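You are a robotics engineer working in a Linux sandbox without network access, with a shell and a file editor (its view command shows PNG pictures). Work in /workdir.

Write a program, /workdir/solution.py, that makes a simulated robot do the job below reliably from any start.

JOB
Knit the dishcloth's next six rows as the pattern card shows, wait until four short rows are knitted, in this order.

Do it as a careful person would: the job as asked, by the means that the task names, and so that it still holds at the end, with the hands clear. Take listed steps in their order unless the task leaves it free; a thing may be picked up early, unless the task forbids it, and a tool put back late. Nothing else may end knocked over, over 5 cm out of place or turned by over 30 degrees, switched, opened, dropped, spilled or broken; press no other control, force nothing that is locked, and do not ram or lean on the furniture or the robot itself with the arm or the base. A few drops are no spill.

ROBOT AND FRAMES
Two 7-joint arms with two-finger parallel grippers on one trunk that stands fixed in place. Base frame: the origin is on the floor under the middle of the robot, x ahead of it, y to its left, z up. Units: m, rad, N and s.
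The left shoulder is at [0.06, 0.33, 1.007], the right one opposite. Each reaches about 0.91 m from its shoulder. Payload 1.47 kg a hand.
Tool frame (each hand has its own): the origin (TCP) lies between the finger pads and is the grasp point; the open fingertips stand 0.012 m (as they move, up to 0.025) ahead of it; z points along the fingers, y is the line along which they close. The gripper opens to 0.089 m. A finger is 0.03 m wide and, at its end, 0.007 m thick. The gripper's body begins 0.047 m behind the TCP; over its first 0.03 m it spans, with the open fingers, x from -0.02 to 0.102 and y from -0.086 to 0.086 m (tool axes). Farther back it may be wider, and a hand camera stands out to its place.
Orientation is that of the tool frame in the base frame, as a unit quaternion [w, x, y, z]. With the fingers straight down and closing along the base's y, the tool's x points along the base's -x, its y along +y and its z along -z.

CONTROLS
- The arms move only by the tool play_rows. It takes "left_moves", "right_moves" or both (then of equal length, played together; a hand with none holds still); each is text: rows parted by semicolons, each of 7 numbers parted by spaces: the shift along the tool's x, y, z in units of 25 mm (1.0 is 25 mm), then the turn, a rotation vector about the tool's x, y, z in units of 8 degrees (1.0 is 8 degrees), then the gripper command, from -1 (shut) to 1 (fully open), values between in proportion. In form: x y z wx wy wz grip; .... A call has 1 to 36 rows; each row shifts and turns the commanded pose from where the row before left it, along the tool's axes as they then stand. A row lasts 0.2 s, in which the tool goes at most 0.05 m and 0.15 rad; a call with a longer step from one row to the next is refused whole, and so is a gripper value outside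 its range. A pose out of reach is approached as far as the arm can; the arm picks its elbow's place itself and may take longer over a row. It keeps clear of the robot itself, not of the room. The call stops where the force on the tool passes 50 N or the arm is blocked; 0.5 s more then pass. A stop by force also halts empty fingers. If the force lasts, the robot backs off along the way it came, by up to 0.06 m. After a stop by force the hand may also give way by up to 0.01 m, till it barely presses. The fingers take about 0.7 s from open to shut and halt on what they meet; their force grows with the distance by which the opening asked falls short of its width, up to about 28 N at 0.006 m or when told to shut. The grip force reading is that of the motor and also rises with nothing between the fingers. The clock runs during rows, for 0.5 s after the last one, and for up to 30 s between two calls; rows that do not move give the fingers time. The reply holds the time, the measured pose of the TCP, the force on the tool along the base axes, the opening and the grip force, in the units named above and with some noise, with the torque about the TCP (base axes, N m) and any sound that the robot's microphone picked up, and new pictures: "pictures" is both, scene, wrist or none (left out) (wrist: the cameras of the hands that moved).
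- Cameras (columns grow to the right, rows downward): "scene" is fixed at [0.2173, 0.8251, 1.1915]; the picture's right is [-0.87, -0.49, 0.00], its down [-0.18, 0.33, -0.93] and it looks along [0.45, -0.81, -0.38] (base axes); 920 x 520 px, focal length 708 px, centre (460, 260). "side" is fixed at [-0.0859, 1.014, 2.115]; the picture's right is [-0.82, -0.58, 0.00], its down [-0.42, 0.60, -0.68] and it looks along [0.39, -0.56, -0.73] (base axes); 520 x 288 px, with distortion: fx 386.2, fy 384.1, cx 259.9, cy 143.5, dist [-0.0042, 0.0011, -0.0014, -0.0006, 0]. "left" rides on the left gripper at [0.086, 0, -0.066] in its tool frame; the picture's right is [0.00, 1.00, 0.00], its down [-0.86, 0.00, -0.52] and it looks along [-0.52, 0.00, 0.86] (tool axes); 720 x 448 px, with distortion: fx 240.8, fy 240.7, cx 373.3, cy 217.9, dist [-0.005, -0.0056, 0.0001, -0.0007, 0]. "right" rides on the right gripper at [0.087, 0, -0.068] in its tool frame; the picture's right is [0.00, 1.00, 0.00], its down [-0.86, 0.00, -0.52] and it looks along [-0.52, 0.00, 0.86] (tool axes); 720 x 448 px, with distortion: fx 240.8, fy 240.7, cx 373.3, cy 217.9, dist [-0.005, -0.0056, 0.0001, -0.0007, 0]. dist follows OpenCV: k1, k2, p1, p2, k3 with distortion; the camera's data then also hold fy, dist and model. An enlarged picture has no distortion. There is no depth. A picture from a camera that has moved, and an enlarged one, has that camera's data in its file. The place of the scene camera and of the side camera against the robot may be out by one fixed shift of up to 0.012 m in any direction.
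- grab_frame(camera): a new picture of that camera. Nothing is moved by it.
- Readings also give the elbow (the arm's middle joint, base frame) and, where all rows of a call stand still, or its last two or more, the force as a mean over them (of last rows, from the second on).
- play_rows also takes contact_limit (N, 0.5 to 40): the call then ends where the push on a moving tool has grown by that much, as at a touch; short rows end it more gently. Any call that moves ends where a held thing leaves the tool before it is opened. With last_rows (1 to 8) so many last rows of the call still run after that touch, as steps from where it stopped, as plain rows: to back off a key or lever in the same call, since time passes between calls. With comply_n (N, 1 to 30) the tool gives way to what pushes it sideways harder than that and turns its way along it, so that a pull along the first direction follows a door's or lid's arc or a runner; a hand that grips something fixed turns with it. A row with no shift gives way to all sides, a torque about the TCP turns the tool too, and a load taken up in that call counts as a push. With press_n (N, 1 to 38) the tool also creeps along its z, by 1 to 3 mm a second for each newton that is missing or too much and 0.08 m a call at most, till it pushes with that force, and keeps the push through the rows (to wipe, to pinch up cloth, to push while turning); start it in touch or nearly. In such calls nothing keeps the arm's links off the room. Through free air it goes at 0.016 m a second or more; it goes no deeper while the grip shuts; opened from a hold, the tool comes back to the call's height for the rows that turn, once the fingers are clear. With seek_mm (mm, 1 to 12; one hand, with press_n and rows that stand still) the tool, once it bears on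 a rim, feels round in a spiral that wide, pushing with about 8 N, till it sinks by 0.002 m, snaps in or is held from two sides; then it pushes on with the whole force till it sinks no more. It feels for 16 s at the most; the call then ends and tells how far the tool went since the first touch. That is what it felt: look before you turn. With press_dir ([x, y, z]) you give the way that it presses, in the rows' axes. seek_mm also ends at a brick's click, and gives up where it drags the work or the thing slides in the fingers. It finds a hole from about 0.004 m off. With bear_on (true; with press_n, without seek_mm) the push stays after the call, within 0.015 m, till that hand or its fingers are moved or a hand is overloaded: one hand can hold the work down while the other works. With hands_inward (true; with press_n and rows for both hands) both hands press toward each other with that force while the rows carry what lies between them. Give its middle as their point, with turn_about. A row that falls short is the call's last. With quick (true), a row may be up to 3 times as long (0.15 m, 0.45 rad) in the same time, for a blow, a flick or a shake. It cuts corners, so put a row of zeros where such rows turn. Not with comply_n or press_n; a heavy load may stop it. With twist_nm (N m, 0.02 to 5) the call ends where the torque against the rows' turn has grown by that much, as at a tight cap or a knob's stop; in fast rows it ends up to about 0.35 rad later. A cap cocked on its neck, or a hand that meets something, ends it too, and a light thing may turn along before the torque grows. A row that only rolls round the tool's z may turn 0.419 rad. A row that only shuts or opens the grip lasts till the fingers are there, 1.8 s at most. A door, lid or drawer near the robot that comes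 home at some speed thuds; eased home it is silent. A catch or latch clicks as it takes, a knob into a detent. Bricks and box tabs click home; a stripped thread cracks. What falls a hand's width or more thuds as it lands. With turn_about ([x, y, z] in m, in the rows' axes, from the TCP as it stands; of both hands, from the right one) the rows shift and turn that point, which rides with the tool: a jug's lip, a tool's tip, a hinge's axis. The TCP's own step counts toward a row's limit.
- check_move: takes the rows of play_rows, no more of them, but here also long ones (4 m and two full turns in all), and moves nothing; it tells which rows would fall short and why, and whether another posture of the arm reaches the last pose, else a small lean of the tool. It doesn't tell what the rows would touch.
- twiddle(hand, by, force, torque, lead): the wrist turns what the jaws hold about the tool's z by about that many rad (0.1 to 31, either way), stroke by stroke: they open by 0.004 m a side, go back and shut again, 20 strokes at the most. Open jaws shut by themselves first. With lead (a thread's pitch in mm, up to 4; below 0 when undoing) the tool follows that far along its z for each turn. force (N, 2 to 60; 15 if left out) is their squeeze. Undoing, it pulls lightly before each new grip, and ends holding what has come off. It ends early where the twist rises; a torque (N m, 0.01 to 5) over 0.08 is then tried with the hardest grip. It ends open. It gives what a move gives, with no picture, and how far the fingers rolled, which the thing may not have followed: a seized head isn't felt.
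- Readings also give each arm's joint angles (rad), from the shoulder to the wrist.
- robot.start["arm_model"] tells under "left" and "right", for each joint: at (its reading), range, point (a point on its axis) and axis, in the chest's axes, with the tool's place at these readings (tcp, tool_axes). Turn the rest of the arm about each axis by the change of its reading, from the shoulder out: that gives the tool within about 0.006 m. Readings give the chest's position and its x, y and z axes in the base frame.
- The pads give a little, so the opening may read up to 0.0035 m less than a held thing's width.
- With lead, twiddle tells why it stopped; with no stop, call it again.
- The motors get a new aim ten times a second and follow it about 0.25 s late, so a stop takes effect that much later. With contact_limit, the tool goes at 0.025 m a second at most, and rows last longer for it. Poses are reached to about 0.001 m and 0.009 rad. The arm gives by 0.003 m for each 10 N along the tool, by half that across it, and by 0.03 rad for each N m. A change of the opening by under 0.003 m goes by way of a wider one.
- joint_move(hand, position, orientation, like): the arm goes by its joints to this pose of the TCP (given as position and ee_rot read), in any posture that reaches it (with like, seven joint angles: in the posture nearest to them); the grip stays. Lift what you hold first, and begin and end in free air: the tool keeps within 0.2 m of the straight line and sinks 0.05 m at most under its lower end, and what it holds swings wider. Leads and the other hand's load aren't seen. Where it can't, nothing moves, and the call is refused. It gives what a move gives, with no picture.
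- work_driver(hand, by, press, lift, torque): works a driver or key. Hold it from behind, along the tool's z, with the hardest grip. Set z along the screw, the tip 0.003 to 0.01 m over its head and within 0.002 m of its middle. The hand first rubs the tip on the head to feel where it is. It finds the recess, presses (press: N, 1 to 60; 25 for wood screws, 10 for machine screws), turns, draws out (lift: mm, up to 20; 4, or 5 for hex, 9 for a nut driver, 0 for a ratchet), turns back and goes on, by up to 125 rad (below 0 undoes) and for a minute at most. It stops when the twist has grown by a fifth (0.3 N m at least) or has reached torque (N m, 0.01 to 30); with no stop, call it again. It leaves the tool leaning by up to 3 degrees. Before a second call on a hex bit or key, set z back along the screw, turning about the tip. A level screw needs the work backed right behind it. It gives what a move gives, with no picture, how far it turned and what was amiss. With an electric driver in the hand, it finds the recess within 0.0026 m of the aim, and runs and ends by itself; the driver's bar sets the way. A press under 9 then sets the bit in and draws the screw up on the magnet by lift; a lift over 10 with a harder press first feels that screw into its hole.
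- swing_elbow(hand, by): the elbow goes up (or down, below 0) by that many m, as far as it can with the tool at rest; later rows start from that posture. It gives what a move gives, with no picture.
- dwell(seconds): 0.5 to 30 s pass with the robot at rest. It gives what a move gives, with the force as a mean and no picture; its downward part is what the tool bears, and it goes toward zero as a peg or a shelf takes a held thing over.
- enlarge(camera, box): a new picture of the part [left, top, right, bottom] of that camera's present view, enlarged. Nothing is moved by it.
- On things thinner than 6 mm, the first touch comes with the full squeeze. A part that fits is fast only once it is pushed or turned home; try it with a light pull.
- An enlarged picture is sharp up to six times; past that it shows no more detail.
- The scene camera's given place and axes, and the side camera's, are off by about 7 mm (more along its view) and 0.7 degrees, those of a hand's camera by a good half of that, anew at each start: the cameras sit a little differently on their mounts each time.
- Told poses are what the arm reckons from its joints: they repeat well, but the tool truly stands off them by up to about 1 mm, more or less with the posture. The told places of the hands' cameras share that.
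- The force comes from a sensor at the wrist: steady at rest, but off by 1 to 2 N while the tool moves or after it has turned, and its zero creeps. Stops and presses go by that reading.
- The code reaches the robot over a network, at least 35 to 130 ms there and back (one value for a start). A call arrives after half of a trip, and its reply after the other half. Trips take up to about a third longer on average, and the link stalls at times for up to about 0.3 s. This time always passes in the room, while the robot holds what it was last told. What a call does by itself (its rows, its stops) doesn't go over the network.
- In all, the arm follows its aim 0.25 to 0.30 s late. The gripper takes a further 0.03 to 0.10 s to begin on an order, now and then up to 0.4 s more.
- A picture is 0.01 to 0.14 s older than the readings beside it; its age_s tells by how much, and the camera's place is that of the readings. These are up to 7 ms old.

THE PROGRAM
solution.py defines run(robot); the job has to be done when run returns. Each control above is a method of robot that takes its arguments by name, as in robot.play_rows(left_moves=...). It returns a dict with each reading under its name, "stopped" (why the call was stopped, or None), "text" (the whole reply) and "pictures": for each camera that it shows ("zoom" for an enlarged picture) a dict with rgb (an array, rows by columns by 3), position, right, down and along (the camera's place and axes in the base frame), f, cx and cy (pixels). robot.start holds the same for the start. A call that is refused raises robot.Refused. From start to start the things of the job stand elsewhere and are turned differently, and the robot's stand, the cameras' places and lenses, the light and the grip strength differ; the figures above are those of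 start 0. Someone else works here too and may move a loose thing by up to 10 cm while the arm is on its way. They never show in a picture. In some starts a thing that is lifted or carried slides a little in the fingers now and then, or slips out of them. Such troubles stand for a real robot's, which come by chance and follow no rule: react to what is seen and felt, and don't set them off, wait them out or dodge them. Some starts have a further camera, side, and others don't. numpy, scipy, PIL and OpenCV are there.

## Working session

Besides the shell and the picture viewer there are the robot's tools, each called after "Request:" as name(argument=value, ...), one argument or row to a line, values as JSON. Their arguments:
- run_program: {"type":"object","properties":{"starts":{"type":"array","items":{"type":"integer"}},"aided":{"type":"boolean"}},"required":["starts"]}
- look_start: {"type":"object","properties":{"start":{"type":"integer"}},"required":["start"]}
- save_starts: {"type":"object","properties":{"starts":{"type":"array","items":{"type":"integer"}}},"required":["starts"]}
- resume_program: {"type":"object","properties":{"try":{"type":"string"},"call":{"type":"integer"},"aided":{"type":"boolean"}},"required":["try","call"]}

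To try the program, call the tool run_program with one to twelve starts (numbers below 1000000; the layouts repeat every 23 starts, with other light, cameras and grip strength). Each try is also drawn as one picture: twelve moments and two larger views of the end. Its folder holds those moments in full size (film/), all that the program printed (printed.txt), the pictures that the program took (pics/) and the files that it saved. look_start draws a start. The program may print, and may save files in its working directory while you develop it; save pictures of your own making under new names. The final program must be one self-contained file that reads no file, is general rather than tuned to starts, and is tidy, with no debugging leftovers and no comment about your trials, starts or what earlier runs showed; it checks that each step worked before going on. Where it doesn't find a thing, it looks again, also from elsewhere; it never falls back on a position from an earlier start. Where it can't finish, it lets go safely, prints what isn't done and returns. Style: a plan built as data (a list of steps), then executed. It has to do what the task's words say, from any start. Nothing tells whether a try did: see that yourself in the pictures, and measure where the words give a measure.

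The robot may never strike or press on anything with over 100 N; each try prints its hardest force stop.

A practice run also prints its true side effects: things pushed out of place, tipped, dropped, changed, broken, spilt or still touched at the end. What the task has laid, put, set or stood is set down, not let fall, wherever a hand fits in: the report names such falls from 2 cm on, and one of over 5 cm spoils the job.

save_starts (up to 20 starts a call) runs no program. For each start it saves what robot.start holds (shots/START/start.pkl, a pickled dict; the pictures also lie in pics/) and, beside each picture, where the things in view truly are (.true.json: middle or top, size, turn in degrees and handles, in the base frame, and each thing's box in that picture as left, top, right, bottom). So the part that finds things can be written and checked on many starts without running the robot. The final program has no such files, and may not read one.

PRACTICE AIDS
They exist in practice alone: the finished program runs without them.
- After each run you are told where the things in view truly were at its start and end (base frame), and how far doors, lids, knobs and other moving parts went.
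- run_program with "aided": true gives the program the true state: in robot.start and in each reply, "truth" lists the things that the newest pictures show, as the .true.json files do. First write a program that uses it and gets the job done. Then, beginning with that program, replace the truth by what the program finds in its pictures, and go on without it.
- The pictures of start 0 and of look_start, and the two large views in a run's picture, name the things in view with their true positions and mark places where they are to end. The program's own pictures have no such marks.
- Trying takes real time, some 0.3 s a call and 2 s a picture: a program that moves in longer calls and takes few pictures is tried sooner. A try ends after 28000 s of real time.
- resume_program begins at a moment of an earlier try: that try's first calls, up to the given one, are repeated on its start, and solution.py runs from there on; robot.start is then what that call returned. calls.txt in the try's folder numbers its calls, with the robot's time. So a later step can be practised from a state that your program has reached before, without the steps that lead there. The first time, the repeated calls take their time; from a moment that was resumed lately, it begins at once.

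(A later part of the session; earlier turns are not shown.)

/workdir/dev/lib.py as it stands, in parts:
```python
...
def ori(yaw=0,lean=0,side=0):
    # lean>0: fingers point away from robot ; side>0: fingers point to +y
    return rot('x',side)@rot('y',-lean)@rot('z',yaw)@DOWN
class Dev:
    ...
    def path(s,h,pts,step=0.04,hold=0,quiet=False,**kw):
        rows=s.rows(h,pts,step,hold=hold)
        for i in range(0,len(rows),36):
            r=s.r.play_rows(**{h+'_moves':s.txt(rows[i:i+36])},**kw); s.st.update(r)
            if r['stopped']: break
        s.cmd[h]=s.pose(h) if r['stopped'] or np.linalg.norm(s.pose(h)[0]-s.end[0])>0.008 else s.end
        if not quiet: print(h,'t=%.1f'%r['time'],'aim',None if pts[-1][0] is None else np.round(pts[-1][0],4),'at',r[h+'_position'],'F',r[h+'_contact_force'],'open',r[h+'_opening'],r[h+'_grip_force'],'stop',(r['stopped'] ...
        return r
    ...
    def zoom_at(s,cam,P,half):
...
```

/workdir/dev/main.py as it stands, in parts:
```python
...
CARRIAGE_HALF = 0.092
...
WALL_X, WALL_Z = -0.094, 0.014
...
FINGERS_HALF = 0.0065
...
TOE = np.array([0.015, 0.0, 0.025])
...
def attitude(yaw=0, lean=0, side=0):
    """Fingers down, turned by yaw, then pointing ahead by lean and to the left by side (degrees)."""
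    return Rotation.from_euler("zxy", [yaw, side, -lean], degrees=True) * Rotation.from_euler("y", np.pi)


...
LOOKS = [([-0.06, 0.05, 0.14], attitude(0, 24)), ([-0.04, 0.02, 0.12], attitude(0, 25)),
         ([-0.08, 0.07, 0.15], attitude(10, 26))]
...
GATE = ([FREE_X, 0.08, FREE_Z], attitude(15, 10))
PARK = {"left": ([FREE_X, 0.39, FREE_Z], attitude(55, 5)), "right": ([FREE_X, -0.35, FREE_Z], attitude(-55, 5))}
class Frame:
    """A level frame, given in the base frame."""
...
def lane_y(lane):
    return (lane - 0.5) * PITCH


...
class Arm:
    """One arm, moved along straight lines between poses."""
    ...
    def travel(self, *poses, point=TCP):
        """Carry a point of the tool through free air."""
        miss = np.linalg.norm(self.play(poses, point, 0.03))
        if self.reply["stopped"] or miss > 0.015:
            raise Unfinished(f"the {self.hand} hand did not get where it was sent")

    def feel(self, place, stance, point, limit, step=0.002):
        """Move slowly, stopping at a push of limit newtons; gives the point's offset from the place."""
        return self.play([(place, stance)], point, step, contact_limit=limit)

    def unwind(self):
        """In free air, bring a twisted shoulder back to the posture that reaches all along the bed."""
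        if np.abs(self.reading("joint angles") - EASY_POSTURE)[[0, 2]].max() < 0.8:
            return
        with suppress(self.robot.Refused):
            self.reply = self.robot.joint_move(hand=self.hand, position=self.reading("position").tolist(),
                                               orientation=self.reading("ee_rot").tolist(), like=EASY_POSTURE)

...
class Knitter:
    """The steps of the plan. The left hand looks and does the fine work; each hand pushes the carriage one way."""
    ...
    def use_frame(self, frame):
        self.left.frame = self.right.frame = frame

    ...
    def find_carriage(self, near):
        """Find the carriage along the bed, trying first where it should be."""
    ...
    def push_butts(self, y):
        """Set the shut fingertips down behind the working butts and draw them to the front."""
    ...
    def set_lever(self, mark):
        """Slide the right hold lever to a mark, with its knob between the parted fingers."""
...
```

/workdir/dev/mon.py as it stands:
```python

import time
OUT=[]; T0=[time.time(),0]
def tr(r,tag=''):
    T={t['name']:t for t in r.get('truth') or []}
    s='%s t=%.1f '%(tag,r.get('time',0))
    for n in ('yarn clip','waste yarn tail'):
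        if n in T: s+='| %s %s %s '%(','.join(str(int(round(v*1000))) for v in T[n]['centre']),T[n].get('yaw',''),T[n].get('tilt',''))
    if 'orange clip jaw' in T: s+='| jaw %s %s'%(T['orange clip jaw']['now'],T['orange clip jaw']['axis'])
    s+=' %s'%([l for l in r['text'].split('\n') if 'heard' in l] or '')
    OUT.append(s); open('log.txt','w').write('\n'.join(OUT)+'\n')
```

Request:
run_program(
  starts=[24],
  aided=true,
)

```text
start 24: the program ran to its end; ended at 169 s after 45 calls; force stops 0; side effects: carriage is still touched; picture: runs/020_start24/film.png
truly, at the start (base frame, m): knitting machine middle [0.575, 0.0, 0.736], turned -90.0 degrees; forty-fifth right needle middle [0.605, -0.289, 0.795], slid to 0.0 (shut 0.0, open 0.07); forty-fourth right needle middle [0.606, -0.283, 0.795], slid to 0.0 (shut 0.0, open 0.07); forty-sixth right needle middle [0.605, -0.296, 0.795], slid to 0.0 (shut 0.0, open 0.07); forty-third right needle middle [0.606, -0.276, 0.795], slid to 0.0 (shut 0.0, open 0.07); forty-seventh right needle middle [0.605, -0.302, 0.795], slid to 0.0 (shut 0.0, open 0.07); forty-second right needle middle [0.606, -0.27, 0.795], slid to 0.0 (shut 0.0, open 0.07); forty-eighth right needle middle [0.605, -0.309, 0.795], slid to 0.0 (shut 0.0, open 0.07); forty-first right needle middle [0.606, -0.263, 0.795], slid to 0.0 (shut 0.0, open 0.07); forty-ninth right needle middle [0.605, -0.315, 0.795], slid to 0.0 (shut 0.0, open 0.07); fortieth right needle middle [0.606, -0.257, 0.795], slid to 0.0 (shut 0.0, open 0.07); fiftieth right needle middle [0.605, -0.322, 0.795], slid to 0.0 (shut 0.0, open 0.07); thirty-ninth right needle middle [0.606, -0.25, 0.795], slid to 0.0 (shut 0.0, open 0.07);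 fifty-first right needle middle [0.605, -0.328, 0.795], slid to 0.0 (shut 0.0, open 0.07); thirty-eighth right needle middle [0.606, -0.244, 0.795], slid to 0.0 (shut 0.0, open 0.07); fifty-second right needle middle [0.605, -0.335, 0.795], slid to 0.0 (shut 0.0, open 0.07)
truly, at the end (base frame, m): knitting machine middle [0.575, 0.0, 0.736], turned -90.0 degrees; knitting middle [0.507, 0.048, 0.756], its own corners [[0.508, 0.078, 0.717], [0.508, -0.003, 0.745], [0.508, 0.0, 0.781], [0.508, 0.096, 0.781]], 15% lying open; fifteenth left needle middle [0.583, 0.094, 0.795], slid to 0.0221 (shut 0.0, open 0.07); left hold lever middle [0.587, 0.089, 0.805], slid to 0.0 (shut 0.0, open 0.013); fourteenth left needle middle [0.583, 0.088, 0.795], slid to 0.0221 (shut 0.0, open 0.07); thirteenth left needle middle [0.583, 0.081, 0.795], slid to 0.0221 (shut 0.0, open 0.07); twelfth left needle middle [0.584, 0.075, 0.795], slid to 0.0214 (shut 0.0, open 0.07); eleventh left needle middle [0.587, 0.068, 0.795], slid to 0.0182 (shut 0.0, open 0.07); carriage middle [0.544, 0.011, 0.813], slid to -0.0108 (shut -0.44, open 0.44); stitch dial middle [0.551, 0.011, 0.834], turned to 120.0 degrees (shut 0.0, open 240.0); fifth left needle middle [0.564, 0.029, 0.795], slid to 0.0421 (shut 0.0, open 0.07); sixth left needle middle [0.571, 0.036, 0.795], slid to 0.035 (shut 0.0, open 0.07); fourth left needle middle [0.558, 0.023, 0.795], slid to 0.0472 (shut 0.0, open 0.07); tenth left needle middle [0.59, 0.062, 0.795], slid to 0.0157 (shut 0.0, open 0.07); twentieth left needle middle [0.606, 0.127, 0.795], slid to 0.0 (shut 0.0, open 0.07); seventh left needle middle [0.578, 0.042, 0.795], slid to 0.028 (shut 0.0, open 0.07)
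truly, parts that move: forty-fifth right needle slides from 0 (shut) to 70 (open) mm: 0 at the start, 0 to 0 on the way, 0 at the end; forty-fourth right needle slides from 0 (shut) to 70 (open) mm: 0 at the start, 0 to 0 on the way, 0 at the end; forty-sixth right needle slides from 0 (shut) to 70 (open) mm: 0 at the start, 0 to 0 on the way, 0 at the end; forty-third right needle slides from 0 (shut) to 70 (open) mm: 0 at the start, 0 to 0 on the way, 0 at the end; forty-seventh right needle slides from 0 (shut) to 70 (open) mm: 0 at the start, 0 to 0 on the way, 0 at the end; forty-second right needle slides from 0 (shut) to 70 (open) mm: 0 at the start, 0 to 0 on the way, 0 at the end; forty-eighth right needle slides from 0 (shut) to 70 (open) mm: 0 at the start, 0 to 0 on the way, 0 at the end; forty-first right needle slides from 0 (shut) to 70 (open) mm: 0 at the start, 0 to 0 on the way, 0 at the end
right t=3.8 aim [ 0.42 -0.09  0.74] at [0.4203, -0.0901, 0.7394] F [-0.1, 0.1, -0.1] open 0.0 22.6 stop  []
```

```bash
cd /workdir; cut -c1-170 runs/020_start24/log.txt
```

```text
zoom t=0.0 | 506,-8,700 124.0 110 | 516,-3,707   | jaw 17.3 [-0.01, 0.94, -0.35] 
rest real 3.8 t=7.4 | 506,-8,700 124.0 110 | 516,-3,707   | jaw 17.3 [-0.01, 0.94, -0.35] 
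rest real 4.2 t=11.0 | 506,-8,700 124.0 110 | 516,-3,707   | jaw 17.3 [-0.01, 0.94, -0.35] 
rest real 3.1 t=14.5 | 506,-8,700 124.0 110 | 516,-3,707   | jaw 17.3 [-0.01, 0.94, -0.35] 
rest real 4.1 t=18.1 | 506,-8,700 124.0 110 | 516,-3,707   | jaw 17.3 [-0.01, 0.94, -0.35] 
rest real 24.6 t=43.6 | 506,-8,700 124.0 110 | 516,-3,707   | jaw 17.3 [-0.01, 0.94, -0.35] 
rest real 23.3 t=69.2 | 506,-8,700 124.0 110 | 516,-3,707   | jaw 17.3 [-0.01, 0.94, -0.35] 
go [-60.  50. 140.] real 3.2 t=71.4 | 506,-8,700 124.0 110 | 516,-3,707   | jaw 17.3 [-0.01, 0.94, -0.35] 
go [30. 94. 30.] real 2.2 t=73.4  
feel [55. 94.  8.] real 3.0 t=76.2  
feel [55. 94. -6.] real 3.2 t=78.7  
feel [ 2. 94. -6.] real 18.4 t=85.0  
go [ 0. 94. 50.] real 5.9 t=86.8  
rest real 3.0 t=90.4  
rest real 3.8 t=93.9  
rest real 2.8 t=97.5  
rest real 3.8 t=101.0  
zoom t=0.0  
go [  1. 155.  40.] real 3.5 t=105.1  
feel [  1. 170.  32.] real 2.3 t=107.1  
feel [  1. 180.  17.] real 2.6 t=110.1  
feel [-22. 180.  17.] real 5.8 t=115.6  ['heard: click']
feel [-12. 179.  20.] real 2.4 t=117.4  
go [-12. 155.  45.] real 1.3 t=118.8  
go [-40.  50.  70.] real 1.7 t=120.6  
rest real 2.8 t=124.2  
rest real 3.7 t=127.7  
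go [-150.  390.  140.] real 5.0 t=132.7 | 509,3,696 -176.0 89 | 518,5,705   | jaw 17.1 [-0.02, 1.0, 0.02] 
go [-94. 388. 120.] real 2.2 t=134.3 | 509,3,696 -176.0 89 | 518,5,705   | jaw 17.1 [-0.02, 1.0, 0.02] 
go [-94. 388.  14.] real 2.3 t=138.0 | 509,3,696 -176.0 89 | 518,5,705   | jaw 17.1 [-0.02, 1.0, 0.02] 
feel [-94. 372.  14.] real 1.9 t=139.6 | 509,3,696 -176.0 89 | 518,5,705   | jaw 17.1 [-0.02, 1.0, 0.02] 
feel [-94. 362.  14.] real 1.8 t=141.0 | 509,3,696 -176.0 89 | 518,5,705   | jaw 17.1 [-0.02, 1.0, 0.02] 
feel [-94. 342.  14.] real 3.3 t=142.8 | 509,3,696 -174.0 88 | 518,5,705   | jaw 17.1 [-0.03, 1.0, 0.03] 
feel [-94. 302.  14.] real 4.2 t=145.4 | 509,3,696 -172.0 87 | 518,5,705   | jaw 17.0 [-0.03, 1.0, 0.05] 
feel [-94. 262.  14.] real 8.8 t=148.0 | 519,10,696 -138.0 72 | 526,11,708   | jaw 17.4 [-0.13, 0.94, 0.32] 
feel [-94. 222.  14.] real 9.5 t=150.7 | 518,12,696 -129.0 69 | 525,13,708   | jaw 17.4 [-0.24, 0.9, 0.35] 
feel [-94. 182.  14.] real 9.4 t=153.3 | 518,12,696 -127.0 69 | 525,14,708    
feel [-94. 142.  14.] real 7.3 t=155.8  
feel [-94. 102.  14.] real 8.0 t=158.4  
rest real 4.8 t=162.0  
rest real 6.2 t=165.6  
rest real 5.3 t=169.1  
zoom t=0.0  
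```

```bash
cd /workdir; python - <<'E'
import glob,cv2,json,numpy as np
F=sorted(glob.glob('runs/020_start24/pics/*_zoom.png'))+sorted(glob.glob('runs/016_start24/pics/*_zoom.png'))
ims=[cv2.imread(f)[::-1,::-1] for f in F]
cv2.imwrite('pics/a.png',np.vstack([np.hstack(ims[i:i+2]) for i in (0,2)]))
E
```

```text
(no output)
```

View /workdir/pics/a.png

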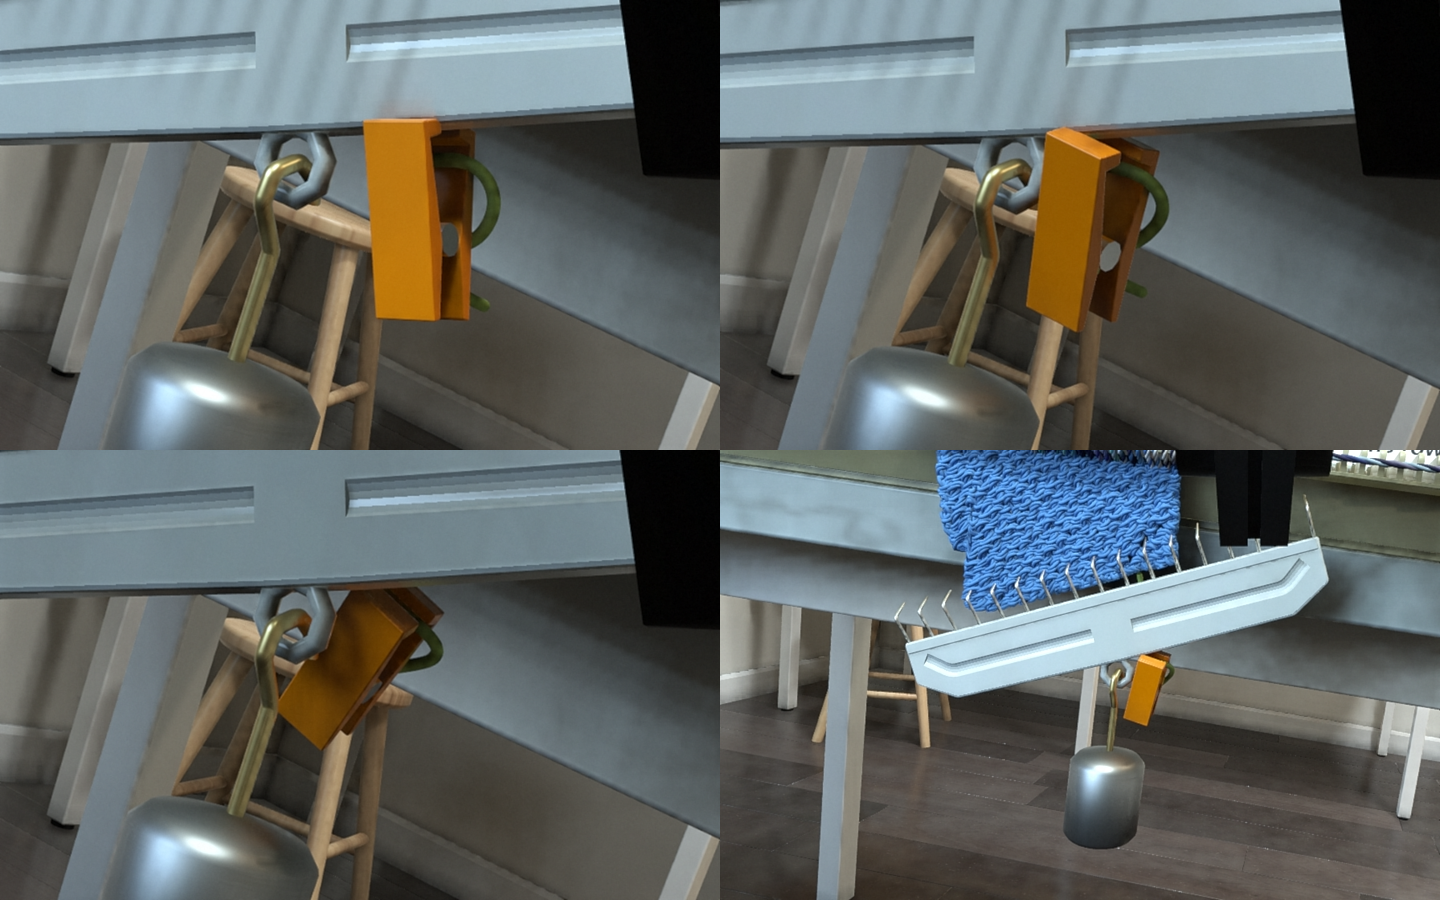

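```bash
cd /workdir; cat > dev/x6.py <<'E'
_play=Arm.play
def play(s,poses,point,step,**o):
    m=_play(s,poses,point,step,**o)
    if 'thud' in s.reply['text']: tr(s.reply,'THUD %s'%np.round(np.array(poses[-1][0])*1000))
    return m
Arm.play=play
def setup(robot):
    M=np.array([t for t in robot.start['truth'] if t['name']=='knitting machine'][0]['centre']); M[2]=0; ORG[:]=M
    k=Knitter(robot); k.bed=Frame(M+[-0.002,0.0,0.8035],0); k.use_frame(k.bed); k.carriage=0.276
    k.find_carriage=lambda near:None
    return k,M
def run(robot):
    k,M=setup(robot); arm=k.left
    d=Dev(robot); C=M+[-0.066,0.006,0.698]
    arm.travel(GATE); arm.unwind(); arm.travel(LOOKS[0]); Knitter.find_carriage(k,0.278); arm.travel(GATE,PARK['left'])
    d.path('right',[(M+[-0.215,-0.2,0.92],ori(0,30),-1),(M+[-0.155,-0.09,0.74],ori(30,50),-1)],hold=2,quiet=True)
    tr(d.zoom_at('right',C,0.05),'start')
    arm.travel(GATE,LOOKS[0])
    k.push_butts(lane_y(15))
    k.set_lever('II')
    stance=attitude(65,15,-15); corner=TOE-[0,FINGERS_HALF,0]; y0=k.carriage+0.112
    arm.travel(GATE,PARK['left']); tr(arm.reply,'pushed'); arm.travel(([WALL_X,y0,0.12],stance),point=corner); arm.unwind(); arm.travel(([WALL_X,y0,WALL_Z],stance),point=corner)
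    arm.feel([WALL_X,-0.06+CARRIAGE_HALF,WALL_Z],stance,corner,30,step=0.016)
    arm.travel(([WALL_X,0.06,WALL_Z],stance),([WALL_X,0.06,0.1],stance),point=corner); arm.travel(PARK['left'])
    tr(d.zoom_at('right',C,0.05),'passed')
E
sed -i "s/^OUT=\[\];/ORG=np.zeros(3); OUT=[];/; s/for v in T\[n\]\['centre'\])/for v in T[n]['centre']-ORG)/" dev/mon.py
cat dev/main.py dev/lib.py dev/mon.py dev/x6.py > solution.py
```

```text
(no output)
```

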